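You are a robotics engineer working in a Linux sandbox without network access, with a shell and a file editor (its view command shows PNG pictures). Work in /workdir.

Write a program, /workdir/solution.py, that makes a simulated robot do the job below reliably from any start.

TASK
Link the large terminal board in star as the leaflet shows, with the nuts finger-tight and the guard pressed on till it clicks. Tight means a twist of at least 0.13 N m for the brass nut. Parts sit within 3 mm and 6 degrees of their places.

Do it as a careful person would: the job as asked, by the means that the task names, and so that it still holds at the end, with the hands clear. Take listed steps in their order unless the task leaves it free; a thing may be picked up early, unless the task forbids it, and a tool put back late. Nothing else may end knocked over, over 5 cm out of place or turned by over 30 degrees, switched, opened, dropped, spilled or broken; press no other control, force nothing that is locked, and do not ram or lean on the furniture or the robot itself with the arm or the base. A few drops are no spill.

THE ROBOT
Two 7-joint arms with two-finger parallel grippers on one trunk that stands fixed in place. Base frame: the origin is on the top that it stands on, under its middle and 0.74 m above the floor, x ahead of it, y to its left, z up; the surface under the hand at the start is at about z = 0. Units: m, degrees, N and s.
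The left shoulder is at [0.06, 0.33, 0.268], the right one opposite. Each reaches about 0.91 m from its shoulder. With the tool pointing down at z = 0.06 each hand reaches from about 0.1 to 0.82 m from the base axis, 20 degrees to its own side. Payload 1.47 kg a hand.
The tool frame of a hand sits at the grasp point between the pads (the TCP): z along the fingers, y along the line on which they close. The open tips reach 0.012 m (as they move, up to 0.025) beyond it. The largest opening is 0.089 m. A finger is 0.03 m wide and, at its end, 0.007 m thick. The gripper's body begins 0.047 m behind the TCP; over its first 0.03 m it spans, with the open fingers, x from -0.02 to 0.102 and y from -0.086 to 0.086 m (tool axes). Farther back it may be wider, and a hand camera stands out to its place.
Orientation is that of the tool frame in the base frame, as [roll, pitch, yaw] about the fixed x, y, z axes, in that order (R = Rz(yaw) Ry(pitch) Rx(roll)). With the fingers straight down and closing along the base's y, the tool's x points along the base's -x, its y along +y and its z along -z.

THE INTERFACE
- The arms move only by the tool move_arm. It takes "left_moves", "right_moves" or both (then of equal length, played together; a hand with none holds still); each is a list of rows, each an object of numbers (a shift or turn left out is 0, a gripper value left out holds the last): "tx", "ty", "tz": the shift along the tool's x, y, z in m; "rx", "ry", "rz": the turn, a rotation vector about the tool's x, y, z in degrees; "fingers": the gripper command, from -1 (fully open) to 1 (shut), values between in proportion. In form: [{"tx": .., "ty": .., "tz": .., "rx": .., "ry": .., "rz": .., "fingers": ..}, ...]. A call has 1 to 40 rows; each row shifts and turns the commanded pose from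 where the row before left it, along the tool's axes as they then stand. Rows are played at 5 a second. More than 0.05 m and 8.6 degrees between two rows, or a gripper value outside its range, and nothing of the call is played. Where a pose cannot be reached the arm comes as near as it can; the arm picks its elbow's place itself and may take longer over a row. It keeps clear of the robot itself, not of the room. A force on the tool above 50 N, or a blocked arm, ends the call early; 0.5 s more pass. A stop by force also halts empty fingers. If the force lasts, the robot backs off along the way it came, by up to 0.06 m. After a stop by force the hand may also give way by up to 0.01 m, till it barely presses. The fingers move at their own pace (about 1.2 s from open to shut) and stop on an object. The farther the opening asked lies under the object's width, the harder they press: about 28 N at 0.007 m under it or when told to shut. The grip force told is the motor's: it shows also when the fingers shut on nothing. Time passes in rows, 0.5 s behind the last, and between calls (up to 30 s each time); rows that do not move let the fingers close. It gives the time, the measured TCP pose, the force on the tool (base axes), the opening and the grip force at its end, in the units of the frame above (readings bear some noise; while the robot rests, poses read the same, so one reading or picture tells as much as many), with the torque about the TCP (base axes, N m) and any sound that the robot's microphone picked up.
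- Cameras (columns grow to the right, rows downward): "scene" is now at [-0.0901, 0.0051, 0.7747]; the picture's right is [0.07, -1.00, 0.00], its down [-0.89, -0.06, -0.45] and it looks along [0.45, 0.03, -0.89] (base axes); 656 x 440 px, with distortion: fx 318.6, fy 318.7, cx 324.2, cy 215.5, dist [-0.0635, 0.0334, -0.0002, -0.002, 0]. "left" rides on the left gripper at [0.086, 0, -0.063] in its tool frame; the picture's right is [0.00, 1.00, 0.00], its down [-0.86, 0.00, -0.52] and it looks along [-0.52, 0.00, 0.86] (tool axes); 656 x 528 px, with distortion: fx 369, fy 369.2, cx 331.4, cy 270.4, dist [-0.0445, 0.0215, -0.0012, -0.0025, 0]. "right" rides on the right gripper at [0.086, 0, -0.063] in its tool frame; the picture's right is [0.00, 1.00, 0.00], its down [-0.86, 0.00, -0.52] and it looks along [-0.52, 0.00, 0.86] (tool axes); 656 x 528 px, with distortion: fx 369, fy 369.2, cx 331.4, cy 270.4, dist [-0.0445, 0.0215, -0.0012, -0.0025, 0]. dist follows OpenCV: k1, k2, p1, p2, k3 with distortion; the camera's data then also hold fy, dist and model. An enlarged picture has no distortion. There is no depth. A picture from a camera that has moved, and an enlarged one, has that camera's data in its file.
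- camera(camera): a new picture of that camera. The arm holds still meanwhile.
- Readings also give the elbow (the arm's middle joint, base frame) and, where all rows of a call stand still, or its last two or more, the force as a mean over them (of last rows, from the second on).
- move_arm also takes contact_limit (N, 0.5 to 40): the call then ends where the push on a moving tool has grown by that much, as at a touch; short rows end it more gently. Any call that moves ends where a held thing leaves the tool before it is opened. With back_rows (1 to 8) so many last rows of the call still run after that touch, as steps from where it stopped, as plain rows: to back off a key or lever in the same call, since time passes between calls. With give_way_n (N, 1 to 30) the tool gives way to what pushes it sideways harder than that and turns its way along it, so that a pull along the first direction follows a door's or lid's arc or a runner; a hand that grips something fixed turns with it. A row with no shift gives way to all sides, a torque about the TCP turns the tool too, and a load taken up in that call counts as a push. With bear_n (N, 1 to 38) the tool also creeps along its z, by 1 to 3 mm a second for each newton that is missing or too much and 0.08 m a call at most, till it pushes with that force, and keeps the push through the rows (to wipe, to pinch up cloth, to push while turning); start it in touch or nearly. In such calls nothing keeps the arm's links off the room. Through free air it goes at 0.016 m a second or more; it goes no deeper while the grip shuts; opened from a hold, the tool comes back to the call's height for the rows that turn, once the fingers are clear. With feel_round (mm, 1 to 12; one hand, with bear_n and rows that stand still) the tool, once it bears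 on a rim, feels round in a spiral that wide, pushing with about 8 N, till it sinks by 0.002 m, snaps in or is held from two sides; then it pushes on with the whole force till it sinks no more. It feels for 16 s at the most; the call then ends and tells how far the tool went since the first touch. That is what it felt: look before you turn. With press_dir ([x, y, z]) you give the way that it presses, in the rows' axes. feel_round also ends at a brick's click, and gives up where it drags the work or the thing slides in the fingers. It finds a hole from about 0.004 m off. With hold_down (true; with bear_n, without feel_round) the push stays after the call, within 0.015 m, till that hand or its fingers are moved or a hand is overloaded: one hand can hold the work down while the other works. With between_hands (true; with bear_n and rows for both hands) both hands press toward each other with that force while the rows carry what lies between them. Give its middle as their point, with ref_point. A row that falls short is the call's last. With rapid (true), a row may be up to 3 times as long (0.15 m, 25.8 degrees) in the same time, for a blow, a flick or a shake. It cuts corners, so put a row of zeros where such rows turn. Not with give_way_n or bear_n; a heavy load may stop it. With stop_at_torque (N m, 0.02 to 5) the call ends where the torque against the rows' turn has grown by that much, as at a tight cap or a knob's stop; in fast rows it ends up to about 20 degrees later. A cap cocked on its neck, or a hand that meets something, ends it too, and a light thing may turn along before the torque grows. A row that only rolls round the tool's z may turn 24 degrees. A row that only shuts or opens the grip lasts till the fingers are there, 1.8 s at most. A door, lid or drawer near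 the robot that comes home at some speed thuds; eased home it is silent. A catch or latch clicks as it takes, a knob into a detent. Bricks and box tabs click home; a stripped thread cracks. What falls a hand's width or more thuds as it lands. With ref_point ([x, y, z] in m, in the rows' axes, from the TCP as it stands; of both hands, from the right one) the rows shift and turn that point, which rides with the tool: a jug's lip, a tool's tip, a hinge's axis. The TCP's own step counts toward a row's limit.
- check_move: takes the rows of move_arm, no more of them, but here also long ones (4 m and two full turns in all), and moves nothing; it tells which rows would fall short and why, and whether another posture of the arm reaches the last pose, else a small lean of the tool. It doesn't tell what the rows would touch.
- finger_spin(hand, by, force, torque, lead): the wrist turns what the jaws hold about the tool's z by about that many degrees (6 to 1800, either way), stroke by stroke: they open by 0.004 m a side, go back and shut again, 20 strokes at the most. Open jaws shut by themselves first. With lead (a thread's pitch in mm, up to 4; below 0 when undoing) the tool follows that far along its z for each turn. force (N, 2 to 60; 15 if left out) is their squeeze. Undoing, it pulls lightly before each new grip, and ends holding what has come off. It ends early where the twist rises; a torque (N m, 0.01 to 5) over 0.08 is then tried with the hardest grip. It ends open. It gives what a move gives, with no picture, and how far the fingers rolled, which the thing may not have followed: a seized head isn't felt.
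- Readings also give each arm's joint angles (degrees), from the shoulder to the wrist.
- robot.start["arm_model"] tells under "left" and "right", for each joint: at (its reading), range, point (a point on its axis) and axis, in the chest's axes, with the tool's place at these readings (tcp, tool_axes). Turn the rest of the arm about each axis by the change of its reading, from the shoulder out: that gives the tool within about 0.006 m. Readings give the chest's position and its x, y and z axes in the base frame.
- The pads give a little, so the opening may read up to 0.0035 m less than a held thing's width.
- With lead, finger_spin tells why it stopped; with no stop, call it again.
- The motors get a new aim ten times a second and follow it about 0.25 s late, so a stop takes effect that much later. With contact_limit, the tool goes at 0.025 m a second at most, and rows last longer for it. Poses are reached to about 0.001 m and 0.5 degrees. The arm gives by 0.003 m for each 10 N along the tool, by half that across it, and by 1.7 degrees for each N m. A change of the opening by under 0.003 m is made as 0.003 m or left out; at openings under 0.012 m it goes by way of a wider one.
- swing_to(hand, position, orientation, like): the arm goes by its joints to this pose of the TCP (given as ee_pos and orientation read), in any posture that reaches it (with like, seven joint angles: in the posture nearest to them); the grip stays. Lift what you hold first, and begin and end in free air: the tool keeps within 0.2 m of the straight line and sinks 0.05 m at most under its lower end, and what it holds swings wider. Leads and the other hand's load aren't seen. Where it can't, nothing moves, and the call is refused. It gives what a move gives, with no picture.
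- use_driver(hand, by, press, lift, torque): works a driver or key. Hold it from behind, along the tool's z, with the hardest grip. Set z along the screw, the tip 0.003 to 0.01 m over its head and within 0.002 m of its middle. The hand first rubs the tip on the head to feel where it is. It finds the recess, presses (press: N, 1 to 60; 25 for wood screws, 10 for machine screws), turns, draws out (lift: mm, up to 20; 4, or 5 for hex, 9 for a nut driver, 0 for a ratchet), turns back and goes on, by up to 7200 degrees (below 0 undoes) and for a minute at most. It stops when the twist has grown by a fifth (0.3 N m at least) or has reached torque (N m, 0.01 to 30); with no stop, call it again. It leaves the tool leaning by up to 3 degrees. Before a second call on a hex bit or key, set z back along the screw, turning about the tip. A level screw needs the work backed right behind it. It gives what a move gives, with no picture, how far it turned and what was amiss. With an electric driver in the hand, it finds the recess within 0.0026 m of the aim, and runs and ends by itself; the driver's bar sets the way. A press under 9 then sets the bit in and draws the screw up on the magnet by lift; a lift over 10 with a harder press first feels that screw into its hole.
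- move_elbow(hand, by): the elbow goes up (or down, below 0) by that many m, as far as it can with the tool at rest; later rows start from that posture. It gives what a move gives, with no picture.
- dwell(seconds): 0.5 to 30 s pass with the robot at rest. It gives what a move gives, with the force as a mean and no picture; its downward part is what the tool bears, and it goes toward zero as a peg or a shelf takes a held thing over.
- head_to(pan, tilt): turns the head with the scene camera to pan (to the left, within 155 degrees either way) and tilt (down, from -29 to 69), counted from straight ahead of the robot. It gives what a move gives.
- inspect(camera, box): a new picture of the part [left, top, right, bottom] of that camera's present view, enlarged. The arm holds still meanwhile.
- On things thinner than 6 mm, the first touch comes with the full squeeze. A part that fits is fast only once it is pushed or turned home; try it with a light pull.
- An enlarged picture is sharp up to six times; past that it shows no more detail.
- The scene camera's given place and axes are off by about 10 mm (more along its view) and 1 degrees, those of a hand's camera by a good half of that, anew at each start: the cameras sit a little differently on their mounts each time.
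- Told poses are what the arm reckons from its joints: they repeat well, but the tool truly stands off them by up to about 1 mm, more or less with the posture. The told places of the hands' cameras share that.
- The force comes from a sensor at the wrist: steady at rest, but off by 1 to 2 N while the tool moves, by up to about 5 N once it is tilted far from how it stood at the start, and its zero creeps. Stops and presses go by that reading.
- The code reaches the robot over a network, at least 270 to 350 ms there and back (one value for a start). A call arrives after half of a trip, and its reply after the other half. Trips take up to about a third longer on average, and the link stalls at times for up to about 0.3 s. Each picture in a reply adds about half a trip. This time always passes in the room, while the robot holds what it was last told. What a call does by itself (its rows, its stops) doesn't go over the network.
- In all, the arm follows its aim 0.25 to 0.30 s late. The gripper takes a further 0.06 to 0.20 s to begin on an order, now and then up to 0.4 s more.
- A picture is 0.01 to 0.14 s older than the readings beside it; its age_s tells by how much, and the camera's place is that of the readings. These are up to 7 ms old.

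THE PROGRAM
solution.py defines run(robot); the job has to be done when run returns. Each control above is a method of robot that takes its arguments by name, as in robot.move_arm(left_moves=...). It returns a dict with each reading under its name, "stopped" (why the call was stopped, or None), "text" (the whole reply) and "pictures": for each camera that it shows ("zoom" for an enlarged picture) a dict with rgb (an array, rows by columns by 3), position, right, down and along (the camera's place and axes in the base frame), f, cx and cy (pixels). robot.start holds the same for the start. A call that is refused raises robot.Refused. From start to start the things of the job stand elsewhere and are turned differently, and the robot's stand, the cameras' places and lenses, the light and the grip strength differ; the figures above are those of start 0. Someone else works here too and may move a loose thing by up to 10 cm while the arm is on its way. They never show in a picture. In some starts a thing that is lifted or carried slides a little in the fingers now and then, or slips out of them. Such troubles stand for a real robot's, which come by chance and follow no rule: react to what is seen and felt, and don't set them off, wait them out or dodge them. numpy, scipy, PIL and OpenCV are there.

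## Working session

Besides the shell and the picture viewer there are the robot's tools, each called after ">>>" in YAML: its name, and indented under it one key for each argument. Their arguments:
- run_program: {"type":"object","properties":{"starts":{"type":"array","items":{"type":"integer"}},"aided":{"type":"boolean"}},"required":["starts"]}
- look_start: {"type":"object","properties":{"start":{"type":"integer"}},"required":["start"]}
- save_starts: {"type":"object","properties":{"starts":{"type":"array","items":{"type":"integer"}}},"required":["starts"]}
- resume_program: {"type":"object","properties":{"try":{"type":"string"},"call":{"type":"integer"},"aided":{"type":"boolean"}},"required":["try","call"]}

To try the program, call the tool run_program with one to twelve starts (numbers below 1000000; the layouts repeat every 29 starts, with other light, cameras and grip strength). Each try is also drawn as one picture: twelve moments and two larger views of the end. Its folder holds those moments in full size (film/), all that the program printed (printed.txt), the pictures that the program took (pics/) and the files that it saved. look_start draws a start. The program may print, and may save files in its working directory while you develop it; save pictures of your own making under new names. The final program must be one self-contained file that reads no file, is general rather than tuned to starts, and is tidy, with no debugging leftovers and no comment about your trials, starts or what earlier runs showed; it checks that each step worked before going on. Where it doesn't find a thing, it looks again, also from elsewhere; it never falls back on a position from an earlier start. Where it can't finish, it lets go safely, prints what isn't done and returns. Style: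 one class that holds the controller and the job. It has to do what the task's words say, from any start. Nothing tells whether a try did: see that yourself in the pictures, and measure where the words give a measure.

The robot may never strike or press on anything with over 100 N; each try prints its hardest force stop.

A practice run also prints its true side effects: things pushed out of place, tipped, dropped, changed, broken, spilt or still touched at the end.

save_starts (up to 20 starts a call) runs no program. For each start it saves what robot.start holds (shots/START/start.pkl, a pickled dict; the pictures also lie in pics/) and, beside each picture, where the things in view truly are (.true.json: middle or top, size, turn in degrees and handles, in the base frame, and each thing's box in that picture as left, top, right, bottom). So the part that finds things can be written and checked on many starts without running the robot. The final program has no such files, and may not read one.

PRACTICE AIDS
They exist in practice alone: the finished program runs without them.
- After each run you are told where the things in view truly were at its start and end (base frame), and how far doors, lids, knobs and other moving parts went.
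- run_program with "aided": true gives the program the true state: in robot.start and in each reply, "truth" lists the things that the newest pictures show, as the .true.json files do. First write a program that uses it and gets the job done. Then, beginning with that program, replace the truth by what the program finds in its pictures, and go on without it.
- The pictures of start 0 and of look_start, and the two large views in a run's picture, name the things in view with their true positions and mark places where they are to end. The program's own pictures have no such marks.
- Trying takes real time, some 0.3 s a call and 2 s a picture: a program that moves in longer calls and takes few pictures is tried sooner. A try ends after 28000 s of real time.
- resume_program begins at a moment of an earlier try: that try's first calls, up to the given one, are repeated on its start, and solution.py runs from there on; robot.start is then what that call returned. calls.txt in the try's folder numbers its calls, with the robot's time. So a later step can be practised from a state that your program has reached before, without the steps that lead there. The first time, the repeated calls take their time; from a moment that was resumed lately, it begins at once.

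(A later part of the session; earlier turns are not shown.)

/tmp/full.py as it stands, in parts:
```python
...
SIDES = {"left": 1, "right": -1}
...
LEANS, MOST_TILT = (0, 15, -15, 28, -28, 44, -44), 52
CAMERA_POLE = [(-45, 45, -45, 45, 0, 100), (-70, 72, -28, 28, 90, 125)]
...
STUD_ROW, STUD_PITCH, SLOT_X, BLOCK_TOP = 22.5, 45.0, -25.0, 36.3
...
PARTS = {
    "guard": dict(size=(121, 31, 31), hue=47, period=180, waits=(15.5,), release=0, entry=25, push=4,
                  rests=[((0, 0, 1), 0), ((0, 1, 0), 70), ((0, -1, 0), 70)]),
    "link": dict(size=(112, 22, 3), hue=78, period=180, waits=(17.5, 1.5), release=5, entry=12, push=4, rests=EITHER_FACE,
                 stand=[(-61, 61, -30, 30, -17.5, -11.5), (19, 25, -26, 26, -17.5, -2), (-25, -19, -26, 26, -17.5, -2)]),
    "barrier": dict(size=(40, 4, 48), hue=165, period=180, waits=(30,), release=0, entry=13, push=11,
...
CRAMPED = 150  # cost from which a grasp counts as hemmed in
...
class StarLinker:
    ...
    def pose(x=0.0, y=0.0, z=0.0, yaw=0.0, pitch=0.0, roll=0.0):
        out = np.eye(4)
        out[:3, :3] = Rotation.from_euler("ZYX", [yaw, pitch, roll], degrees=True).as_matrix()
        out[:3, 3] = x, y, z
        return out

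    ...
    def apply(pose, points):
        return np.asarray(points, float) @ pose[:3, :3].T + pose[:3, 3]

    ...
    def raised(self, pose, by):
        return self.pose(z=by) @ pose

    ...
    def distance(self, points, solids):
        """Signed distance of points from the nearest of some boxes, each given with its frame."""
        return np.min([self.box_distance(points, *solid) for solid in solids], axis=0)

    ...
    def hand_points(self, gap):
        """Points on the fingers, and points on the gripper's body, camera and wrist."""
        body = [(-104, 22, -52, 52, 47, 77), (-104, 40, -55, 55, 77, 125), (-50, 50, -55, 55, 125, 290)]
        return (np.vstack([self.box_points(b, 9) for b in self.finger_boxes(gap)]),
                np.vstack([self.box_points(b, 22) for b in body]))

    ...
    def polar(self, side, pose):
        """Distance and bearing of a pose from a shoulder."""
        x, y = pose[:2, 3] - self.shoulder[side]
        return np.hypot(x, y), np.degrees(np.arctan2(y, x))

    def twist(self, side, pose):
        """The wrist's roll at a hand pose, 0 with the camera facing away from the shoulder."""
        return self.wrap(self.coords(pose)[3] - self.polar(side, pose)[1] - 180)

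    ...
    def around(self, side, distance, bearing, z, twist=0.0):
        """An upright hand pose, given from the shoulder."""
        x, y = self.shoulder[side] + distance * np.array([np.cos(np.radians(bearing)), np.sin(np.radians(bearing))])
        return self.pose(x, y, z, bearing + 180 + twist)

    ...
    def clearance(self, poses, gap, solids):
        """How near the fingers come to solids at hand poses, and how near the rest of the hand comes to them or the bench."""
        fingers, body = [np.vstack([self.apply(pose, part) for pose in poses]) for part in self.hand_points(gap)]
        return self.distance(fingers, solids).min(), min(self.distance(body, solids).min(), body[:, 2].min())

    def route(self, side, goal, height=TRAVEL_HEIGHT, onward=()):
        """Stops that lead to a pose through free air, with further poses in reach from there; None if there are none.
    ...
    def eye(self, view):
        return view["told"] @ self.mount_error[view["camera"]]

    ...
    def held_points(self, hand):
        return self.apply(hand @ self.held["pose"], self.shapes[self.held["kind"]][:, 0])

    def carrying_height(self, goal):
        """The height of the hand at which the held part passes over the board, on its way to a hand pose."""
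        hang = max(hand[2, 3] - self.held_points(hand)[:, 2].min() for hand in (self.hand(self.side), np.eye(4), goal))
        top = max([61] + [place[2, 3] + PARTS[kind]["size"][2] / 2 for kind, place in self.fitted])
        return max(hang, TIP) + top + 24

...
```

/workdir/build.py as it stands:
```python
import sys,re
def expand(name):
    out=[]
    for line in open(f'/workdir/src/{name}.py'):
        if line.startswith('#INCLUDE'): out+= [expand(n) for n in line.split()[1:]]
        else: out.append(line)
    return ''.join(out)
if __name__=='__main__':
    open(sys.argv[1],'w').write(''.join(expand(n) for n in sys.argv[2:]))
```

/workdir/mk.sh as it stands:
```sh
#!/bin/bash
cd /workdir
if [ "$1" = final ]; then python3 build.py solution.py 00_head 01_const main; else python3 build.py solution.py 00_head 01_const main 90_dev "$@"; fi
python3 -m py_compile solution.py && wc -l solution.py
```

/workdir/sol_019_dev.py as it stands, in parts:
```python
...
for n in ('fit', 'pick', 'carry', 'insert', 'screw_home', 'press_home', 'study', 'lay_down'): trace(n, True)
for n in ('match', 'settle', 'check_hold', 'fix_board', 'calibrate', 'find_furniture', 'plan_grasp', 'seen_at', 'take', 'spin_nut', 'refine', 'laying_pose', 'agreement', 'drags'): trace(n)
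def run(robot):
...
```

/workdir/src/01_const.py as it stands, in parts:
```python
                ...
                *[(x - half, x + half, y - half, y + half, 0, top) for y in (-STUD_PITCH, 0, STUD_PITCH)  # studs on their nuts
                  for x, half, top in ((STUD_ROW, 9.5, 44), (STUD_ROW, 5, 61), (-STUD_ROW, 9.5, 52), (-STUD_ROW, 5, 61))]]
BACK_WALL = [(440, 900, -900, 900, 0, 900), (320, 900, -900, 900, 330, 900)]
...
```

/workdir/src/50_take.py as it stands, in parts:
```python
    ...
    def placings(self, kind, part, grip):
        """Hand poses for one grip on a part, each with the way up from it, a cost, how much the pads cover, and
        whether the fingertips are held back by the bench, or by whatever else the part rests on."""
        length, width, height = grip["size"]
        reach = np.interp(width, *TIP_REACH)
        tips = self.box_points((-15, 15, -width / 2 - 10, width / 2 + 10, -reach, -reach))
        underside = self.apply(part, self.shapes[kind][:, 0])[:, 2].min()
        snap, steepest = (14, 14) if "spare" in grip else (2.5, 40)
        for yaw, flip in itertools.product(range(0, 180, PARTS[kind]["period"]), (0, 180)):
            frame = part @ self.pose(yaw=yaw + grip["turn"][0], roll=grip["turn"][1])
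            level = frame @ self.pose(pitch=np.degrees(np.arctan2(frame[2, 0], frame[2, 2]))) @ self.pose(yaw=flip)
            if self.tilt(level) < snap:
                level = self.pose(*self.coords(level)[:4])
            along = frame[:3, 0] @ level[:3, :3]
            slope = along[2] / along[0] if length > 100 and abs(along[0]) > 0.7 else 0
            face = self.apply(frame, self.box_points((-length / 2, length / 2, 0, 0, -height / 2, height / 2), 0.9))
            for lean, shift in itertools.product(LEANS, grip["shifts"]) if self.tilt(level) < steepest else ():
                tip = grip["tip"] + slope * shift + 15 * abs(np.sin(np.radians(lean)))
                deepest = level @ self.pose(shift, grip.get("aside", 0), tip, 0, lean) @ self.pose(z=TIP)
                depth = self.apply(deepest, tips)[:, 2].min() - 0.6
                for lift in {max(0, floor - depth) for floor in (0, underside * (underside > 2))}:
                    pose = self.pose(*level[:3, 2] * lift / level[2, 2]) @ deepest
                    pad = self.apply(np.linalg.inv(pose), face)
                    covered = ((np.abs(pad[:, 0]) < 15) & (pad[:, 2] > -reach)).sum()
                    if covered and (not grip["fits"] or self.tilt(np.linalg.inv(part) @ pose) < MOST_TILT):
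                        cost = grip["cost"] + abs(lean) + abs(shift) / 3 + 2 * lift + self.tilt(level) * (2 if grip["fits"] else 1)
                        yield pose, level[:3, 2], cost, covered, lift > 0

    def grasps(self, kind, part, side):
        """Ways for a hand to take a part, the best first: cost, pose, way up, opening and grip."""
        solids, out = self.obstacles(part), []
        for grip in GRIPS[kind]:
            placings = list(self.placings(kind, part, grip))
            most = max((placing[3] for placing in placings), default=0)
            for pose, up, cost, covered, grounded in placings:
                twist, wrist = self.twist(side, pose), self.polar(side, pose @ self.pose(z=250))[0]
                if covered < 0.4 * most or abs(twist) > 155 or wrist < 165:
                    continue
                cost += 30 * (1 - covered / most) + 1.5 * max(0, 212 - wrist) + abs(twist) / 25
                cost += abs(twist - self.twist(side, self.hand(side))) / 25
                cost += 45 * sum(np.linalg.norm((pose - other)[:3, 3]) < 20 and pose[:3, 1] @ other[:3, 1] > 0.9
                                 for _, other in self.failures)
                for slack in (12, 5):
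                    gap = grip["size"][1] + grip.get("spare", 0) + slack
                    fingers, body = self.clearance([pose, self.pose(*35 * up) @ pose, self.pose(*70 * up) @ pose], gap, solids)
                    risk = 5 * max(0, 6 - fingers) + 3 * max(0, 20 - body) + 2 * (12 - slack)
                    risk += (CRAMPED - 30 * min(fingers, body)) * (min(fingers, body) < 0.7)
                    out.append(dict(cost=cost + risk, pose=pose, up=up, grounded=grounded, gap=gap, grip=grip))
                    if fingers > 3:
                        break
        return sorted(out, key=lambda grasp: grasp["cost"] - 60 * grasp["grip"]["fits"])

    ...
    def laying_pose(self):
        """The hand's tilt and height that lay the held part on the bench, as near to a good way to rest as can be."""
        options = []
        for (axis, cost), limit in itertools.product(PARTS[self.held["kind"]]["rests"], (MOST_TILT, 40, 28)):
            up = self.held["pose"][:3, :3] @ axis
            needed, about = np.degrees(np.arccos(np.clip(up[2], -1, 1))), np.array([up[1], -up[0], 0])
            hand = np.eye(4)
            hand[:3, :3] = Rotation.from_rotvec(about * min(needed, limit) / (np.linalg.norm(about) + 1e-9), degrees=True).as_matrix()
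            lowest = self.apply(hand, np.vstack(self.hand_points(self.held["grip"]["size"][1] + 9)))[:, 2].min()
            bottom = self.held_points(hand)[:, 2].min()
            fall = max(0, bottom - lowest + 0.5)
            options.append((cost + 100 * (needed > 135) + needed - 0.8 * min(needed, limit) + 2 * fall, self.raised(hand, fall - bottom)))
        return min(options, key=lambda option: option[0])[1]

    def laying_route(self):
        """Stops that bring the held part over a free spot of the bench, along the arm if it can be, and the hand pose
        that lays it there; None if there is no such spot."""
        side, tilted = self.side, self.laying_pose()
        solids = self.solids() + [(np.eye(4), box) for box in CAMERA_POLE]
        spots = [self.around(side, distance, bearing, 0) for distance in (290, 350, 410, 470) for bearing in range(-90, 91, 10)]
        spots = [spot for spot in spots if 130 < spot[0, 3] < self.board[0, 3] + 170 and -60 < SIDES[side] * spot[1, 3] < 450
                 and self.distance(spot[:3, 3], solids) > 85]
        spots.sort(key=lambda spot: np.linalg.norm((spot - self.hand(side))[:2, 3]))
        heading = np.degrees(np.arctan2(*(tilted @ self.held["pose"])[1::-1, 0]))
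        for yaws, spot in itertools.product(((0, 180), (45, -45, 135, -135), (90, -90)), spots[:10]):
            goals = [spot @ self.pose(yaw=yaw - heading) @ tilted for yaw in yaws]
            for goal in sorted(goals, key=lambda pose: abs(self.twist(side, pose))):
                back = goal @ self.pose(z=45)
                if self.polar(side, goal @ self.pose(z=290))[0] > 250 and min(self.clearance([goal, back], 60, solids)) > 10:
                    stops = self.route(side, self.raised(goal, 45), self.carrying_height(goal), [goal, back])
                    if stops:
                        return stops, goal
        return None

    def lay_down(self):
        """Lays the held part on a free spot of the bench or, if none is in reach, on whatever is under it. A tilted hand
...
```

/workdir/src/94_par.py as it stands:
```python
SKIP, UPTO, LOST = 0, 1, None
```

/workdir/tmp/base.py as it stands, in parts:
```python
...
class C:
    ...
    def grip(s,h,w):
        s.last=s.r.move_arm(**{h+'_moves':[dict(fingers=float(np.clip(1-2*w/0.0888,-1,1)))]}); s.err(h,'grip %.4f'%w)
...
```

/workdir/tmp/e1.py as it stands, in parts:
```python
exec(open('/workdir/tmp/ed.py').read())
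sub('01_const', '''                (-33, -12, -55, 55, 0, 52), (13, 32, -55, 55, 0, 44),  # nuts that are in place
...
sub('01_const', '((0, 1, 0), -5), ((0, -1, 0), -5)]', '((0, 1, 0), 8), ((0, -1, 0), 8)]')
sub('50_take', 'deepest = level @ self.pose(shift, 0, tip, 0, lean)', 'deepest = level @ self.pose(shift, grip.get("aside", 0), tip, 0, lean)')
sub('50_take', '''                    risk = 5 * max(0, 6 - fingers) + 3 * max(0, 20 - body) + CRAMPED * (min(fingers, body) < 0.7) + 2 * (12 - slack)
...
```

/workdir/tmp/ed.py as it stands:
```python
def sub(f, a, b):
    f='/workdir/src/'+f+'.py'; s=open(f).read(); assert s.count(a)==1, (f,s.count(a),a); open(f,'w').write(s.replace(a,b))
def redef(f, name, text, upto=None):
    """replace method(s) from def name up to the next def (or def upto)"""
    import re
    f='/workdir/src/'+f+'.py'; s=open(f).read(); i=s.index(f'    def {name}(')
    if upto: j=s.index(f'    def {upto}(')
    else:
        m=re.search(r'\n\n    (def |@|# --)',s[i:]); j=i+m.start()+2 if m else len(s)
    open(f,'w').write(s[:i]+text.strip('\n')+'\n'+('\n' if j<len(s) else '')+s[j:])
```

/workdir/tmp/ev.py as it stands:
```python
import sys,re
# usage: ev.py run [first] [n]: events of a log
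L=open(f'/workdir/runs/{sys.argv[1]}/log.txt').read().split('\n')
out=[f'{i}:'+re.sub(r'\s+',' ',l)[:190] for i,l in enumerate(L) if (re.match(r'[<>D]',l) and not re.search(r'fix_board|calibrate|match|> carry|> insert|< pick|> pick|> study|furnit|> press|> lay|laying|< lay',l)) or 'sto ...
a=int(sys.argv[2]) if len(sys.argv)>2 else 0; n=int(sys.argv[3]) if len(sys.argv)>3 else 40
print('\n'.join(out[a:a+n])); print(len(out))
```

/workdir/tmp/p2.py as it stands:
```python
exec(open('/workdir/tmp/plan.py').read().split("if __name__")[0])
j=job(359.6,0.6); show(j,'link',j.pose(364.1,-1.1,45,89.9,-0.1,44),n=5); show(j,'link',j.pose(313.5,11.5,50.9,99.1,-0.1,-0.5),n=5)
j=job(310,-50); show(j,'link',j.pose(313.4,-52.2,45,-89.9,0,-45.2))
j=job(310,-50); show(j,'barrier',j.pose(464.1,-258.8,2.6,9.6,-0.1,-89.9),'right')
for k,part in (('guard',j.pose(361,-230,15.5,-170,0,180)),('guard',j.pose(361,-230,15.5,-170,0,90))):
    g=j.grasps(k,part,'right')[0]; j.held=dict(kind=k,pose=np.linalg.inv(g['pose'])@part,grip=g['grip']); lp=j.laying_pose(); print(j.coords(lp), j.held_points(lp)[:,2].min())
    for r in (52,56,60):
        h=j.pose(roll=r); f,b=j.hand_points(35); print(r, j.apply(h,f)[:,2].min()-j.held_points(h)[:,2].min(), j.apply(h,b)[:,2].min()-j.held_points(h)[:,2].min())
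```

```bash
cd /workdir; cat > tmp/e2.py <<'EOF'
exec(open('/workdir/tmp/ed.py').read())
sub('01_const', '((STUD_ROW, 9.5, 44), (STUD_ROW, 5, 61), (-STUD_ROW, 9.5, 52), (-STUD_ROW, 5, 61))', '((STUD_ROW, 9, 44), (STUD_ROW, 5, 61), (-STUD_ROW, 9, 52), (-STUD_ROW, 5, 61))')
sub('50_take', '(CRAMPED - 30 * min(fingers, body))', '(CRAMPED - 60 * min(fingers, body))')
sub('50_take', 'grasp["cost"] - 60 * grasp["grip"]["fits"])', 'grasp["cost"] - 60 * (grasp["grip"]["fits"] and grasp["cost"] < CRAMPED))')
sub('50_take', '(MOST_TILT, 40, 28)', '(56, 40, 28)')
sub('50_take', 'self.hand_points(self.held["grip"]["size"][1] + 9)', 'self.hand_points(self.held["grip"]["size"][1] + 4)')
EOF
python3 tmp/e2.py; python3 tmp/p2.py; echo 'SKIP, UPTO, LOST = 0, 1, (364,-1,45)' > src/94_par.py; ./mk.sh 93_resume 94_par; sed -n 100,108p runs/021_start171/calls.txt; sed -n 140,146p runs/021_start170/calls.txt; sed -n 145,149p runs/021_start170/log.txt | cut -c1-100
```

```text
   link 195 grip 6 10 False [360.1  14.4  75.1  89.9 -15.    0. ]
   link 195 grip 6 10 False [360.  -29.6  75.   89.9 -15.    0. ]
   link 196 grip 6 17 False [368.1 -16.6  75.  -90.1 -15.    0. ]
   link 199 grip 6 10 False [360.1 -16.6  75.   89.9  15.   -0. ]
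   link 210 grip 6 10 False [368.1 -16.6  75.  -90.1 -15.    0. ]
  (3.2s)
   link 167 grip 1 27 False [305.8  59.4  76.   99.1 -15.   -0. ]
   link 179 grip 1 27 False [305.8  59.4  76.  -80.9  15.    0. ]
   link 258 grip 1 27 False [304.8  65.8  73.   99.1   0.    0. ]
   link 265 grip 1 27 True [304.8  65.8  75.   99.1   0.    0. ]
   link 268 grip 1 34 False [305.8  59.4  76.   99.1 -15.   -0. ]
  (2.1s)
   link 211 grip 4 10 False [309.4 -80.7  75.  -89.9  15.    0. ]
   link 211 grip 4 10 False [309.4 -36.7  75.  -89.9  15.    0. ]
   link 309 grip 4 17 False [317.4 -67.7  75.   90.1  15.    0. ]
  (3.3s)
   barrier 88 grip 1 52 True [ 461.2 -241.7   28.5   99.6   44.     0. ]
   barrier 91 grip 1 52 True [ 460.2 -235.8   28.5   99.6   44.     0. ]
   barrier 93 grip 1 52 True [ 462.2 -247.6   28.5   99.6   44.     0. ]
  (0.2s)
[  0.    0.   39.7   0.    0.  -56. ] 0.0
52 7.32806310627825 29.72544764929219
56 2.999471547395544 22.863454431461932
60 -4.054260693248565 15.890072761868009
[  0.    0.   39.7   0.    0.  -56. ] -3.552713678800501e-15
52 7.32806310627825 29.72544764929219
56 2.999471547395544 22.863454431461932
60 -4.054260693248565 15.890072761868009
1486 solution.py
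100 209.2 s check_move
101 209.5 s check_move
102 213.4 s move_arm
103 215.2 s move_arm
104 215.6 s check_move
105 219.3 s move_arm
106 219.6 s camera
107 220.1 s check_move
108 223.8 s move_arm
140 282.0 s check_move
141 282.3 s check_move
142 286.1 s move_arm
143 287.8 s move_arm
144 288.1 s check_move
145 292.0 s move_arm
146 292.3 s camera
> carry [22.5  0.  50.5 90.   0.   0. ]
  #142 t286 move_arm l [11]  [352.1   5.1 109.9  90.1   0.    0.4] F [ 0.3 -0.5  0.3] g35.7 
  #143 t288 move_arm l [1]  [352.1   5.2 109.9  90.1   0.    0.4] F [ 0.3 -0.3  0. ] g0.0 
DROPPED link 9
< carry = None  (0.1s)
```

>>> resume_program:
  try: "021_start171"
  call: 103
  aided: true

```text
start 171: the program ran to its end; ended at 1160 s after 484 calls; force stops 0; side effects: none; picture: runs/022_start171/film.png
truly, at the start (base frame, m): star link middle [0.34, 0.21, 0.018], turned 0.0 degrees; phase barrier middle [0.295, -0.202, 0.03], turned -90.0 degrees; phase barrier middle [0.295, -0.258, 0.03], turned -90.0 degrees; brass nut middle [0.194, 0.213, 0.005], turned -70.0 degrees; brass nut middle [0.221, 0.062, 0.005], turned 103.0 degrees; brass nut middle [0.538, 0.051, 0.005], turned -78.0 degrees; finger guard middle [0.41, -0.288, 0.016], turned -137.0 degrees; leaflet middle [0.702, 0.082, 0.133], turned -89.0 degrees
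truly, at the end (base frame, m): star link middle [0.447, -0.42, 0.011], turned 169.0 degrees; phase barrier middle [0.295, -0.202, 0.03], turned -90.0 degrees; phase barrier middle [0.295, -0.258, 0.03], turned -90.0 degrees; brass nut middle [0.194, 0.213, 0.005], turned -70.0 degrees; brass nut middle [0.221, 0.062, 0.005], turned 103.0 degrees; brass nut middle [0.538, 0.051, 0.005], turned -78.0 degrees; finger guard middle [0.41, -0.288, 0.016], turned -137.0 degrees
Stopped: the link could not be fitted.
Not fitted: link, nut, nut, nut, barrier, barrier, guard.
t 1160.3 calls 484 astray ['link']
```

```bash
cd /workdir; python3 tmp/ev.py 022_start171 0 400 | cut -c1-200; grep -n -A14 -m1 'plan_grasp' runs/022_start171/log.txt | cut -c1-200
```

```text
49:> fit link [22.5 0. 45.5 90. 0. 0. ]
74:< study = [363.8 -1.2 44.8 89.9 0.2 45.7] err [-1.2 0.8 -0.2] yaw -0.1 tilt 45 q [0.62, 0.71] (13.0s)
75:< plan_grasp link = right cost 188 gap 17 grip 6 [367.8 -16.7 75. -90.1 -15. 0. ] (8.9s)
76:< drags 0
82:< take link = False (0.0s)
104:< study = [364.2 -1.3 45. -90.1 -0.1 -43.9] err [-0.8 0.7 0. ] yaw -0.1 tilt 45 q [0.64, 0.71] (12.2s)
105:< plan_grasp link = right cost 195 gap 10 grip 4 [360.2 14.2 75. -90.1 15. 0. ] (8.5s)
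106:< drags 0
113:< take link = True (0.0s)
118: #122 t483 move_arm r [2] {'contact_limit': 8} [ 464.1 -401.5 51.2 179.1 9.7 38.8] F [0. 0.8 0.5] g0.0 ['stopped in row 2 (right hand): the held thing left the tool; the commanded pose is no
144:< study = [ 446.2 -425.2 10.8 166.9 0.1 89.9] err [-0.8 0.8 -0.2] yaw -0.1 tilt 90 q [0.63, 0.69] (12.9s)
145:< plan_grasp link = right cost 75 gap 15 grip 2 [ 446.2 -425.2 39.8 166.9 0. 0. ] (0.2s)
152:< take link = True (0.0s)
184:< study = [ 446.4 -425.1 11. 167.4 0.1 89.9] err [-0.6 -0.1 -0. ] yaw 0.4 tilt 90 q [0.64, 0.69] (9.5s)
185:< plan_grasp link = right cost 75 gap 15 grip 2 [ 446.4 -425.1 40. 167.4 0. 0. ] (0.1s)
192:< take link = True (0.0s)
224:< study = [ 446.9 -424.6 10.8 -12.7 -0. -89.9] err [-1.1 0.4 -0.2] yaw 0.3 tilt 90 q [0.61, 0.69] (11.8s)
225:< plan_grasp link = right cost 75 gap 15 grip 2 [ 446.9 -424.6 39.8 167.3 0. 0. ] (0.1s)
232:< take link = True (0.0s)
264:< study = [ 446.9 -423.9 11. -12.6 0. 90. ] err [-1.1 0.1 -0. ] yaw 0.4 tilt 90 q [0.62, 0.69] (11.7s)
265:< plan_grasp link = right cost 75 gap 15 grip 2 [ 446.9 -423.9 40. 167.4 0. 0. ] (0.1s)
272:< take link = True (0.0s)
304:< study = [ 446. -423.6 10.8 167.9 0.1 89.9] err [-1. 0.4 -0.2] yaw -0.1 tilt 90 q [0.61, 0.7] (12.0s)
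305:< plan_grasp link = right cost 75 gap 15 grip 2 [ 446. -423.6 39.8 167.9 0. 0. ] (0.2s)
312:< take link = True (0.0s)
344:< study = [ 446.5 -422.9 10.9 168.2 0.1 89.9] err [-0.5 0.1 -0.1] yaw 0.2 tilt 90 q [0.62, 0.69] (12.2s)
345:< plan_grasp link = right cost 75 gap 15 grip 2 [ 446.5 -422.9 39.9 168.2 0. 0. ] (0.2s)
352:< take link = True (0.0s)
384:< study = [ 446.7 -422.3 11. -11.9 -0.1 -89.4] err [-1.3 -0.3 0. ] yaw 0.1 tilt 90 q [0.62, 0.69] (12.2s)
385:< plan_grasp link = right cost 75 gap 15 grip 2 [ 446.7 -422.3 40. 168.1 0. 0. ] (0.2s)
392:< take link = True (0.0s)
424:< study = [ 446.2 -421.1 11.1 168.2 0. 89.9] err [-0.8 -0.1 0.1] yaw 0.2 tilt 90 q [0.63, 0.69] (12.9s)
425:< plan_grasp link = right cost 75 gap 15 grip 2 [ 446.2 -421.1 40.1 168.2 0. 0. ] (0.2s)
431: #439 t1071 move_arm r [3] {'contact_limit': 20} [ 446.2 -420.7 62.4 168.5 -0.1 -0.3] F [-0.1 0.8 0.6] g0.0 ['stopped in row 3 (right hand): the held thing left the tool; the commanded pose 
434:< take link = False (0.1s)
456:< study = [ 446.6 -419.7 10.8 168.4 -0. -89.8] err [-0.4 0.3 -0.2] yaw 0.4 tilt 90 q [0.62, 0.68] (13.6s)
457:< plan_grasp link = right cost 84 gap 15 grip 2 [ 425. -415.3 39.9 168.4 0. 0. ] (0.2s)
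464:< take link = True (0.0s)
38
76:< plan_grasp link =  right cost 188 gap 17 grip 6 [367.8 -16.7  75.  -90.1 -15.    0. ] (8.9s)
77-< drags 0
78-  #80 t395 move_arm r [25]  [387.3 -17.3 149.5 -90.  -15.2  -0.3] F [0.  0.8 0. ] g88.7 
79-  #81 t397 move_arm r [1]  [367.9 -16.5 150.2 -90.1 -14.8   0. ] F [-0.3  0.5  0. ] g16.7 
80-  #82 t400 move_arm r [3] {'contact_limit': 8} [368.5 -17.6  94.7 -90.1 -14.9   0. ] F [-0.3  0.6  0. ] g16.7 
81-  #83 t402 move_arm r [4] {'contact_limit': 8} [367.7 -16.3  81.4 -90.  -15.3  -0.2] F [-0.8  0.3  1.3] g17.3 ["stopped in row 4 (right hand): the force on the tool changed by as much as was asked;
82-  #84 t404 move_arm r [2]  [367.5 -16.9 149.7 -90.1 -14.9   0.5] F [-0.3  1.1 -0.3] g16.7 
83-< take link = False  (0.0s)
84-> study link [363.8  -1.2  44.8]
85-  #86 t409 move_arm r [14]  [334.   -2.5 149.6   1.9   0.2   0.2] F [-0.2  0.5  0. ] g88.7 
86-  #87 camera {'camera': 'right'}
87-  #89 t413 move_arm r [14]  [362.   29.3 149.9 -87.7  -0.3   0.2] F [-0.3  0.6 -0.1] g88.7 
88-  #90 camera {'camera': 'right'}
89-  #92 t418 move_arm r [14]  [ 394.2   -0.3  150.6 -177.8   -0.3    0. ] F [-0.2  0.7  0.1] g88.7 
90-  #93 camera {'camera': 'right'}
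```

```bash
cd /workdir; sed -n '146,164p' runs/022_start171/log.txt | cut -c1-250; sed -n '133,150p' runs/021_start166/log.txt | cut -c1-250
```

```text
< plan_grasp link =  right cost 75 gap 15 grip 2 [ 446.2 -425.2   39.8  166.9    0.     0. ] (0.2s)
  #154 t544 move_arm r [20]  [ 441.9 -444.1  114.1  166.9   -0.3   -0.3] F [0.  0.9 0.1] g88.4 
  #155 t546 move_arm r [1]  [ 445.7 -425.1  115.4  166.8   -0.2    0.1] F [-0.2  0.7  0.4] g14.4 
  #156 t549 move_arm r [3] {'contact_limit': 8} [ 446.7 -425.3   59.7  166.8    0.3    0. ] F [-0.3  0.9  0.3] g14.4 
  #157 t551 move_arm r [4] {'contact_limit': 8} [ 446.4 -425.3   39.9  167.3   -0.2    0.1] F [-0.4  0.8  0.2] g14.4 
  #158 t552 move_arm r [1]  [ 446.4 -425.2   39.9  167.3   -0.2    0.1] F [-0.1  0.6  0.3] g2.9 
  #159 t554 move_arm r [3] {'contact_limit': 20} [ 446.3 -425.4   61.4  167.2   -0.2    0.1] F [-0.4  0.7 -0.2] g2.9 
< take link = True  (0.0s)
< pick = None  (13.1s)
> lay_down
< laying_pose = [  0.    0.   25.7   0.   -0.  -56. ]  (0.0s)
  #160 t556 move_arm r [1]  [ 446.2 -425.1   62.1  167.3   -0.2    0.1] F [-0.1  0.8 -0.2] g2.9 
  #161 t558 move_arm r [2] {'contact_limit': 8} [ 446.3 -425.4   40.7  167.3   -0.2    0.1] F [-0.3  0.9 -0.1] g2.9 
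  #162 t559 move_arm r [4] {'contact_limit': 3} [ 446.3 -425.5   39.8  167.3   -0.2    0.1] F [-0.4  1.   1. ] g2.9 ["stopped in row 2 (right hand): the force on the tool changed by as much as was asked; the commanded pose now lies on the row's line,
  #163 t561 move_arm r [1]  [ 446.3 -425.5   39.7  166.8   -0.2    0.1] F [0.  0.7 0.6] g5.9 
  #164 t563 move_arm r [7]  [ 446.6 -425.3   84.9  166.8   -0.1    0.1] F [-0.4  0.8  0.3] g5.9 
< lay_down = None [] (0.4s)
> pick link [22.5  0.  50.5 90.   0.   0. ]
> study link [ 446.  -425.5   10.7]
< plan_grasp link =  right cost 123 gap 15 grip 2 [247.2 -27.7  79.7 108.4 -15.    0. ] (1.2s)
  #127 t279 move_arm r [5]  [266.1 -21.1 154.9 108.1 -14.8  -0.1] F [ 0.2 -1.3 -0.1] g88.8 
  #128 t281 move_arm r [1]  [246.8 -27.3 154.6 108.6 -15.    0. ] F [ 0.6 -1.2 -0.1] g15.1 
  #129 t284 move_arm r [3] {'contact_limit': 8} [247.  -28.1  99.7 108.6 -15.    0.1] F [ 0.6 -1.1 -0.1] g14.9 
  #130 t286 move_arm r [4] {'contact_limit': 8} [247.3 -27.4  79.6 108.1 -15.    0. ] F [ 0.6 -0.9  0. ] g14.9 
  #131 t287 move_arm r [1]  [247.2 -27.5  79.5 108.1 -15.1   0. ] F [ 0.4 -1.1  0. ] g3.2 
  #132 t289 move_arm r [3] {'contact_limit': 20} [247.1 -27.8 101.6 108.1 -15.1   0. ] F [ 0.3 -1.3 -0.7] g3.2 
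< take link = True  (0.0s)
< pick = None  (23.4s)
> lay_down
< laying_pose = [  0.    0.   27.7   0.   -0.  -52. ]  (0.0s)
  #134 t294 move_arm r [18]  [ 390.3 -449.7   72.3  171.7    0.1  -51.8] F [ 0.7 -1.7 -0.4] g3.2 
  #135 t297 move_arm r [2] {'contact_limit': 8} [ 388.6 -448.5   43.2  171.7    0.1  -52.3] F [ 0.9 -1.4 -0.1] g3.2 
  #136 t298 move_arm r [4] {'contact_limit': 3} [ 388.6 -450.1   28.4  171.7   -0.4  -51.7] F [ 1.2 -1.4 -0.7] g3.2 
  #137 t300 move_arm r [1]  [ 388.6 -450.1   28.2  171.7   -0.4  -51.7] F [ 1.1 -1.3 -0.4] g11.9 
  #138 t302 move_arm r [9]  [ 380.3 -508.5   56.3  171.7   -0.4  -51.7] F [ 0.8 -1.2 -0.4] g11.9 
< lay_down = None [] (0.1s)
> pick link [22.5  0.  50.5 90.   0.   0. ]
```

```bash
cd /workdir; cat > tmp/e3.py <<'EOF'
exec(open('/workdir/tmp/ed.py').read())
sub('50_take', 'deepest = level @ self.pose(shift, grip.get("aside", 0), tip, 0, lean)', 'deepest = level @ self.pose(shift, 0, tip, 0, lean)')
sub('50_take', 'frame = part @ self.pose(yaw=yaw + grip["turn"][0], roll=grip["turn"][1])', 'frame = part @ self.pose(yaw=yaw + grip["turn"][0], roll=grip["turn"][1]) @ self.pose(y=grip.get("aside", 0))')
redef('50_take', 'laying_pose', '''
    def laying_poses(self):
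        """Tilts and heights of the hand that lay the held part on the bench, the nearest to a good way to rest first."""
        options = {}
        for (axis, cost), limit in itertools.product(PARTS[self.held["kind"]]["rests"], (56, 40, 28)):
            up = self.held["pose"][:3, :3] @ axis
            needed, about = np.degrees(np.arccos(np.clip(up[2], -1, 1))), np.array([up[1], -up[0], 0])
            hand = np.eye(4)
            hand[:3, :3] = Rotation.from_rotvec(about * min(needed, limit) / (np.linalg.norm(about) + 1e-9), degrees=True).as_matrix()
            fingers, body = (self.apply(hand, part)[:, 2].min() for part in self.hand_points(self.held["grip"]["size"][1] + 4))
            bottom = self.held_points(hand)[:, 2].min()
            fall = max(0, bottom - min(fingers - 0.5, body - 11))
            options[cost + 100 * (needed > 135) + needed - 0.8 * min(needed, limit) + 2 * fall] = self.raised(hand, fall - bottom)
        return [options[cost] for cost in sorted(options)]
''')
redef('50_take', 'laying_route', '''
    def laying_route(self):
        """Stops that bring the held part over a free spot of the bench, along the arm if it can be, and the hand pose
        that lays it there; None if there is no such spot."""
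        side, solids = self.side, self.solids() + [(np.eye(4), box) for box in CAMERA_POLE]
        spots = [self.around(side, distance, bearing, 0) for distance in (290, 350, 410, 470) for bearing in range(-90, 91, 10)]
        spots = [spot for spot in spots if 130 < spot[0, 3] < self.board[0, 3] + 170 and -60 < SIDES[side] * spot[1, 3] < 450
                 and self.distance(spot[:3, 3], solids) > 85]
        spots.sort(key=lambda spot: np.linalg.norm((spot - self.hand(side))[:2, 3]))
        turns = (0, 180), (45, -45, 135, -135), (90, -90)
        for tilted, yaws, spot in itertools.product(self.laying_poses()[:3], turns, spots[:10]):
            heading = np.degrees(np.arctan2(*(tilted @ self.held["pose"])[1::-1, 0]))
            goals = [spot @ self.pose(yaw=yaw - heading) @ tilted for yaw in yaws]
            for goal in sorted(goals, key=lambda pose: abs(self.twist(side, pose))):
                back = goal @ self.pose(z=45)
                if self.polar(side, goal @ self.pose(z=290))[0] > 250 and min(self.clearance([goal, back], 60, solids)) > 10:
                    stops = self.route(side, self.raised(goal, 45), self.carrying_height(goal), [goal, back])
                    if stops:
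                        return stops, goal
        return None
''')
sub('90_dev', "'laying_pose', ", "")
EOF
python3 tmp/e3.py; sed -i 's/j.laying_pose()/j.laying_poses()[0]/' tmp/p2.py; python3 tmp/p2.py | head -12; ./mk.sh 93_resume 94_par
```

```text
   link 195 grip 6 10 False [360.1  14.4  75.   89.9 -15.    0. ]
   link 196 grip 6 10 False [360.1 -29.6  74.9  89.9 -15.    0. ]
   link 199 grip 6 10 False [360.1 -16.6  74.9  89.9  15.   -0. ]
   link 206 grip 6 10 False [360.1  14.4  75.  -90.1  15.    0. ]
   link 207 grip 6 10 False [360.1 -29.6  74.9 -90.1  15.    0. ]
  (4.4s)
   link 167 grip 1 27 False [305.8  59.4  76.   99.1 -15.   -0. ]
   link 179 grip 1 27 False [305.8  59.4  76.  -80.9  15.    0. ]
   link 258 grip 1 27 False [304.8  65.8  73.   99.1   0.    0. ]
   link 265 grip 1 27 True [304.8  65.8  75.   99.1   0.    0. ]
   link 268 grip 1 34 False [305.8  59.4  76.   99.1 -15.   -0. ]
  (2.7s)
1486 solution.py
```

>>> resume_program:
  try: "021_start171"
  call: 103
  aided: true

```text
start 171: the program ran to its end; ended at 580 s after 177 calls; force stops 0; side effects: none; picture: runs/023_start171/film.png
truly, at the start (base frame, m): star link middle [0.34, 0.21, 0.018], turned 0.0 degrees; phase barrier middle [0.295, -0.202, 0.03], turned -90.0 degrees; phase barrier middle [0.295, -0.258, 0.03], turned -90.0 degrees; brass nut middle [0.194, 0.213, 0.005], turned -70.0 degrees; brass nut middle [0.221, 0.062, 0.005], turned 103.0 degrees; brass nut middle [0.538, 0.051, 0.005], turned -78.0 degrees; finger guard middle [0.41, -0.288, 0.016], turned -137.0 degrees; leaflet middle [0.702, 0.082, 0.133], turned -89.0 degrees
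truly, at the end (base frame, m): star link middle [0.382, 0.0, 0.046], turned -90.0 degrees; phase barrier middle [0.295, -0.202, 0.03], turned -90.0 degrees; phase barrier middle [0.295, -0.258, 0.03], turned -90.0 degrees; brass nut middle [0.194, 0.213, 0.005], turned -70.0 degrees; brass nut middle [0.221, 0.062, 0.005], turned 103.0 degrees; brass nut middle [0.538, 0.051, 0.005], turned -78.0 degrees; finger guard middle [0.41, -0.288, 0.016], turned -137.0 degrees
Stopped: dev end.
Not fitted: nut, nut, nut, barrier, barrier, guard.
t 580.1 calls 177 astray []
```

```bash
cd /workdir; python3 tmp/ev.py 023_start171 0 400 | cut -c1-200; echo 'SKIP, UPTO, LOST = 0, 1, (313,11,50)' > src/94_par.py; ./mk.sh 93_resume 94_par; sed -n '800,806p' runs/021_start172/log.txt | cut -c1-140;  grep -n -A2 '^< lay_down' runs/021_start172/log.txt | grep -B1 -A1 'pick guard' | head -12 | cut -c1-150
```

```text
49:> fit link [22.5 0. 45.5 90. 0. 0. ]
74:< study = [364.1 -1.2 44.9 90. 0. 45. ] err [-0.9 0.8 -0.1] yaw 0.0 tilt 45 q [0.64, 0.71] (12.1s)
75:< plan_grasp link = right cost 195 gap 10 grip 6 [360.1 -29.7 75. -90. 15. 0. ] (8.1s)
76:< drags 0
83:< take link = True (0.0s)
114:< study = [ 485.4 -426.3 2. 176.1 0. -0.2] err [-0.6 0.7 -0. ] yaw 0.1 tilt 0 q [0.73, 0.81] (12.6s)
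115:< plan_grasp link = right cost 20 gap 34 grip 0 [ 485.4 -426.3 25.8 176.1 0. 0. ] (0.1s)
122:< take link = True (0.0s)
125: #129 t488 move_arm r [28] [ 485.7 -426.3 109.6 -107.6 0.1 -0. ] F [-0.2 1.4 0. ] g11.5 ['stopped in row 12 (right hand): the held thing left the tool; the commanded pose is now the measured
126:< carry = None (0.1s)
149:< study = [ 486.4 -424.9 2.1 -123. 0.1 0.4] err [-0.6 0.1 0.1] yaw 0.0 tilt 0 q [0.72, 0.8] (11.8s)
150:< plan_grasp link = right cost 20 gap 34 grip 0 [ 486.4 -424.9 25.8 -123. 0. 0. ] (0.2s)
157:< take link = True (0.0s)
162:< carry = [ 22.5 0. 50.5 -90. 0. 0. ] (0.1s)
166:< check_hold = None moved [-0. 0. 0. -0. 0. -0.] err [ 0.6 -0.2 1.6] yaw -0.1 tilt 1 (1.8s)
169:< insert = True (1.8s)
175:< seen_at link = [ 0.7 0.6 2.5 0. -1.4 -0.4] q 0.49 (0.2s)
176:< fit = None [('link', [0.382, 0.0, 0.046], -90.0, 0)] (47.3s)
18
1486 solution.py
  #770 t1390 move_arm r [35]  [ 404.5 -268.4   86.8   10.    -0.5   52.2] F [-0.1  0.2 -0.3] g30.4 
  #771 t1392 move_arm r [2] {'contact_limit': 8} [ 405.1 -269.7   58.1    9.9    0.1   51.8] F [-0.1  0.2 -0.3] g30.4 
  #772 t1394 move_arm r [3] {'contact_limit': 3} [ 405.1 -268.8   42.2    9.9   -0.1   52.3] F [-0.1  0.5  0.2] g30.4 
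  #773 t1395 move_arm r [1]  [ 405.1 -268.9   42.2    9.9   -0.1   52.3] F [-0.1  0.2  0. ] g39.6 
  #774 t1398 move_arm r [9]  [ 414.6 -327.8   71.     9.9   -0.1   52.2] F [-0.2  0.3  0.3] g39.6 
< lay_down = None [] (0.1s)
> pick guard [22.5  0.  54.5 90.   0.   0. ]
727:< lay_down = None [] (0.1s)
728-> pick guard [22.5  0.  54.5 90.   0.   0. ]
729-> study guard [ 364.9 -251.1   22.4]
--
765:< lay_down = None [] (0.1s)
766-> pick guard [22.5  0.  54.5 90.   0.   0. ]
767-> study guard [ 376.  -234.   125.6]
--
805:< lay_down = None [] (0.1s)
806-> pick guard [22.5  0.  54.5 90.   0.   0. ]
807-> study guard [ 400.8 -243.5   22.3]
--
```

>>> resume_program:
  try: "021_start170"
  call: 143
  aided: true

```text
start 170: the program ran to its end; ended at 585 s after 139 calls; force stops 0; side effects: none; picture: runs/024_start170/film.png
truly, at the start (base frame, m): star link middle [0.34, 0.21, 0.018], turned 0.0 degrees; phase barrier middle [0.295, -0.202, 0.03], turned -90.0 degrees; phase barrier middle [0.295, -0.258, 0.03], turned -90.0 degrees; brass nut middle [0.208, 0.212, 0.005], turned 115.0 degrees; brass nut middle [0.145, 0.263, 0.005], turned -146.0 degrees; brass nut middle [0.485, 0.283, 0.005], turned -96.0 degrees; finger guard middle [0.144, -0.09, 0.016], turned -17.0 degrees; leaflet middle [0.703, 0.04, 0.133], turned -99.0 degrees
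truly, at the end (base frame, m): star link middle [0.382, 0.0, 0.046], turned -90.0 degrees; phase barrier middle [0.295, -0.202, 0.03], turned -90.0 degrees; phase barrier middle [0.295, -0.258, 0.03], turned -90.0 degrees; brass nut middle [0.208, 0.212, 0.005], turned 115.0 degrees; brass nut middle [0.145, 0.263, 0.005], turned -146.0 degrees; brass nut middle [0.485, 0.283, 0.005], turned -96.0 degrees; finger guard middle [0.144, -0.09, 0.016], turned -17.0 degrees
Stopped: dev end.
Not fitted: nut, nut, nut, barrier, barrier, guard.
t 585.0 calls 139 astray []
```

```bash
cd /workdir; python3 tmp/ev.py 024_start170 0 400 | cut -c1-200; printf 'SKIP, UPTO, LOST = 5, 7, (464,-259,2)\nSTEPS[4], STEPS[5] = STEPS[5], STEPS[4]\n' > src/94_par.py; ./mk.sh 91_quick 93_resume 94_par
```

```text
49:> fit link [22.5 0. 45.5 90. 0. 0. ]
74:< study = [367.7 40.8 46.7 90.1 -3.7 -34.9] err [-0.3 0.8 0.7] yaw 0.1 tilt 36 q [0.7, 0.79] (13.3s)
75:< plan_grasp link = left cost 130 gap 30 grip 3 [367.2 74.8 71.9 90.8 0. 0. ] (4.9s)
82:< take link = True (0.0s)
113:< study = [421.6 186.3 6.4 -12.6 4.5 -0.9] err [-0.4 0.3 0.4] yaw 0.4 tilt 5 q [0.79, 0.86] (12.5s)
114:< plan_grasp link = left cost 12 gap 34 grip 0 [421.6 186.3 25.8 167.5 0. 0. ] (0.4s)
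121:< take link = True (0.0s)
126:< carry = [22.5 0. 50.5 90. 0. 0. ] (0.1s)
130:< check_hold = None moved [-0. 0. 0. 0. 0. -0.] err [-0. 0.2 0.3] yaw 0.2 tilt 0 (1.6s)
133:< insert = True (1.6s)
139:< seen_at link = [-0.1 0.3 3. 0.2 1.9 0.6] q 0.68 (0.2s)
140:< fit = None [('link', [0.382, 0.0, 0.046], -90.0, 0)] (33.2s)
12
1492 solution.py
```

>>> resume_program:
  try: "021_start172"
  call: 774
  aided: true

```text
start 172: the program ran to its end; ended at 2019 s after 284 calls; force stops 0; side effects: none; picture: runs/025_start172/film.png
truly, at the start (base frame, m): star link middle [0.29, 0.16, 0.018], turned 0.0 degrees; phase barrier middle [0.245, -0.252, 0.03], turned -90.0 degrees; phase barrier middle [0.245, -0.308, 0.03], turned -90.0 degrees; brass nut middle [0.43, 0.124, 0.005], turned 21.0 degrees; brass nut middle [0.217, 0.258, 0.005], turned -9.0 degrees; finger guard middle [0.296, -0.195, 0.016], turned -177.0 degrees; leaflet middle [0.629, 0.036, 0.133], turned -104.0 degrees
truly, at the end (base frame, m): star link middle [0.355, 0.075, 0.025], turned 56.0 degrees; phase barrier middle [0.3, 0.023, 0.037], turned 90.0 degrees; phase barrier middle [0.285, -0.028, 0.06], turned 90.0 degrees; brass nut middle [0.43, 0.124, 0.005], turned 21.0 degrees; brass nut middle [0.217, 0.258, 0.005], turned -9.0 degrees; brass nut middle [0.09, 0.03, 0.005], turned -11.0 degrees; finger guard middle [0.333, -0.05, 0.053], turned -90.0 degrees
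The board is linked in star.
t 2019.3 calls 284 astray []
```

```bash
cd /workdir; python3 tmp/ev.py 025_start172 0 400 | cut -c1-200
```

```text
42:> fit barrier [-25. 22.5 60. 0. 0. 0. ]
55:< study = None q [0.39] (8.0s)
56:< plan_grasp barrier = right cost 35 gap 52 grip 1 [ 446.6 -220.5 52. 89.7 0. 0. ] (1.3s)
61:< settle barrier = [0.42, [ 451.2 -224.1 30. -7. 0. 0. ]] err [ 0.2 -2.1 6. ] yaw -7.0 tilt 0 (0.1s)
62:< plan_grasp barrier = right cost 34 gap 52 grip 1 [ 451. -226.1 52. 90.2 0. 0. ] (1.2s)
68:< take barrier = True (0.0s)
73:< carry = [-25. 22.5 60. 180. 0. 0. ] (0.1s)
78:< check_hold = None moved [ 0. 6.1 -7. 0. 0. -0.7] err [ 0.3 -1.4 -0.3] yaw 0.1 tilt 0 (0.6s)
81: #77 t1601 move_arm r [10] {'bear_n': 14, 'feel_round': 3} [284.7 -25.2 87.8 -90.1 1. 0.4] F [-1.3 0.5 1. ] g40.0 ['the right tool went since the first touch: [-0.0007, -0.003, 0.0002]', 'ha
82:< insert = True (0.6s)
89:< press_home = True (0.0s)
95:< seen_at barrier = [ 0.1 -0.3 0.1 0.6 0. -0.1] q 0.91 (0.1s)
96:< fit = None [('barrier', [0.302, 0.024, 0.037], 90.0, 112), ('barrier', [0.285, -0.028, 0.06], 90.0, 0)] (11.6s)
97:> fit guard [22.5 0. 54.5 90. 0. 0. ]
175:< study = [ 269.3 -187.8 42.9 -124.4 22.4 34.8] err [ 0.3 -0.8 -0.1] yaw -0.4 tilt 58 q [0.61, 0.71] (9.8s)
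176:< plan_grasp guard = right cost 109 gap 43 grip 0 [ 255.4 -181.6 65.1 -131.2 12.7 32.8] (0.6s)
183:< take guard = True (0.0s)
188:< carry = [ 22.5 0. 54.5 -90. 0. 0. ] (0.1s)
192:< check_hold = None moved [ 0. 0. 0. -0. 0. 0.] err [-0.2 0.3 -0.2] yaw -0.1 tilt 90 (0.9s)
199:< check_hold = None moved [ 0. 0. 0. -0. 0. 0.] err [ 0.3 -0.4 -1.1] yaw -0.2 tilt 92 (1.0s)
206:< check_hold = None moved [ 0. 0. 0. -0. 0. 0.] err [ 0.3 0.1 -1.3] yaw 0.1 tilt 92 (1.0s)
211:< insert = False (3.2s)
241:< study = [ 343.9 -328.9 15.6 179.7 0.3 -89.6] err [-0.1 -0.9 0.6] yaw -0.3 tilt 90 q [0.89, 0.81] (9.6s)
242:< plan_grasp guard = right cost 75 gap 43 grip 2 [ 343.9 -328.9 48.1 179.7 0. 0. ] (0.1s)
249:< take guard = True (0.0s)
280:< study = [ 349.8 -343.9 15.2 -179.6 0.1 -0.2] err [-0.2 -0.9 -0.8] yaw 0.4 tilt 0 q [0.9, 0.73] (10.0s)
281:< plan_grasp guard = right cost 5 gap 43 grip 0 [ 349.8 -343.9 38.2 -179.6 0. 0. ] (0.3s)
288:< take guard = True (0.0s)
293:< carry = [ 22.5 0. 54.5 -90. 0. 0. ] (0.1s)
297:< check_hold = None moved [ 0. -0. 0. -0. 0. -0.] err [-0. -0.4 0.1] yaw 0.2 tilt 0 (1.0s)
300:< insert = True (1.1s)
303:< fit = None [('guard', [0.333, -0.05, 0.053], -90.0, 0)] (38.8s)
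32
```

```bash
cd /workdir; ./mk.sh
```

```text
1478 solution.py
```

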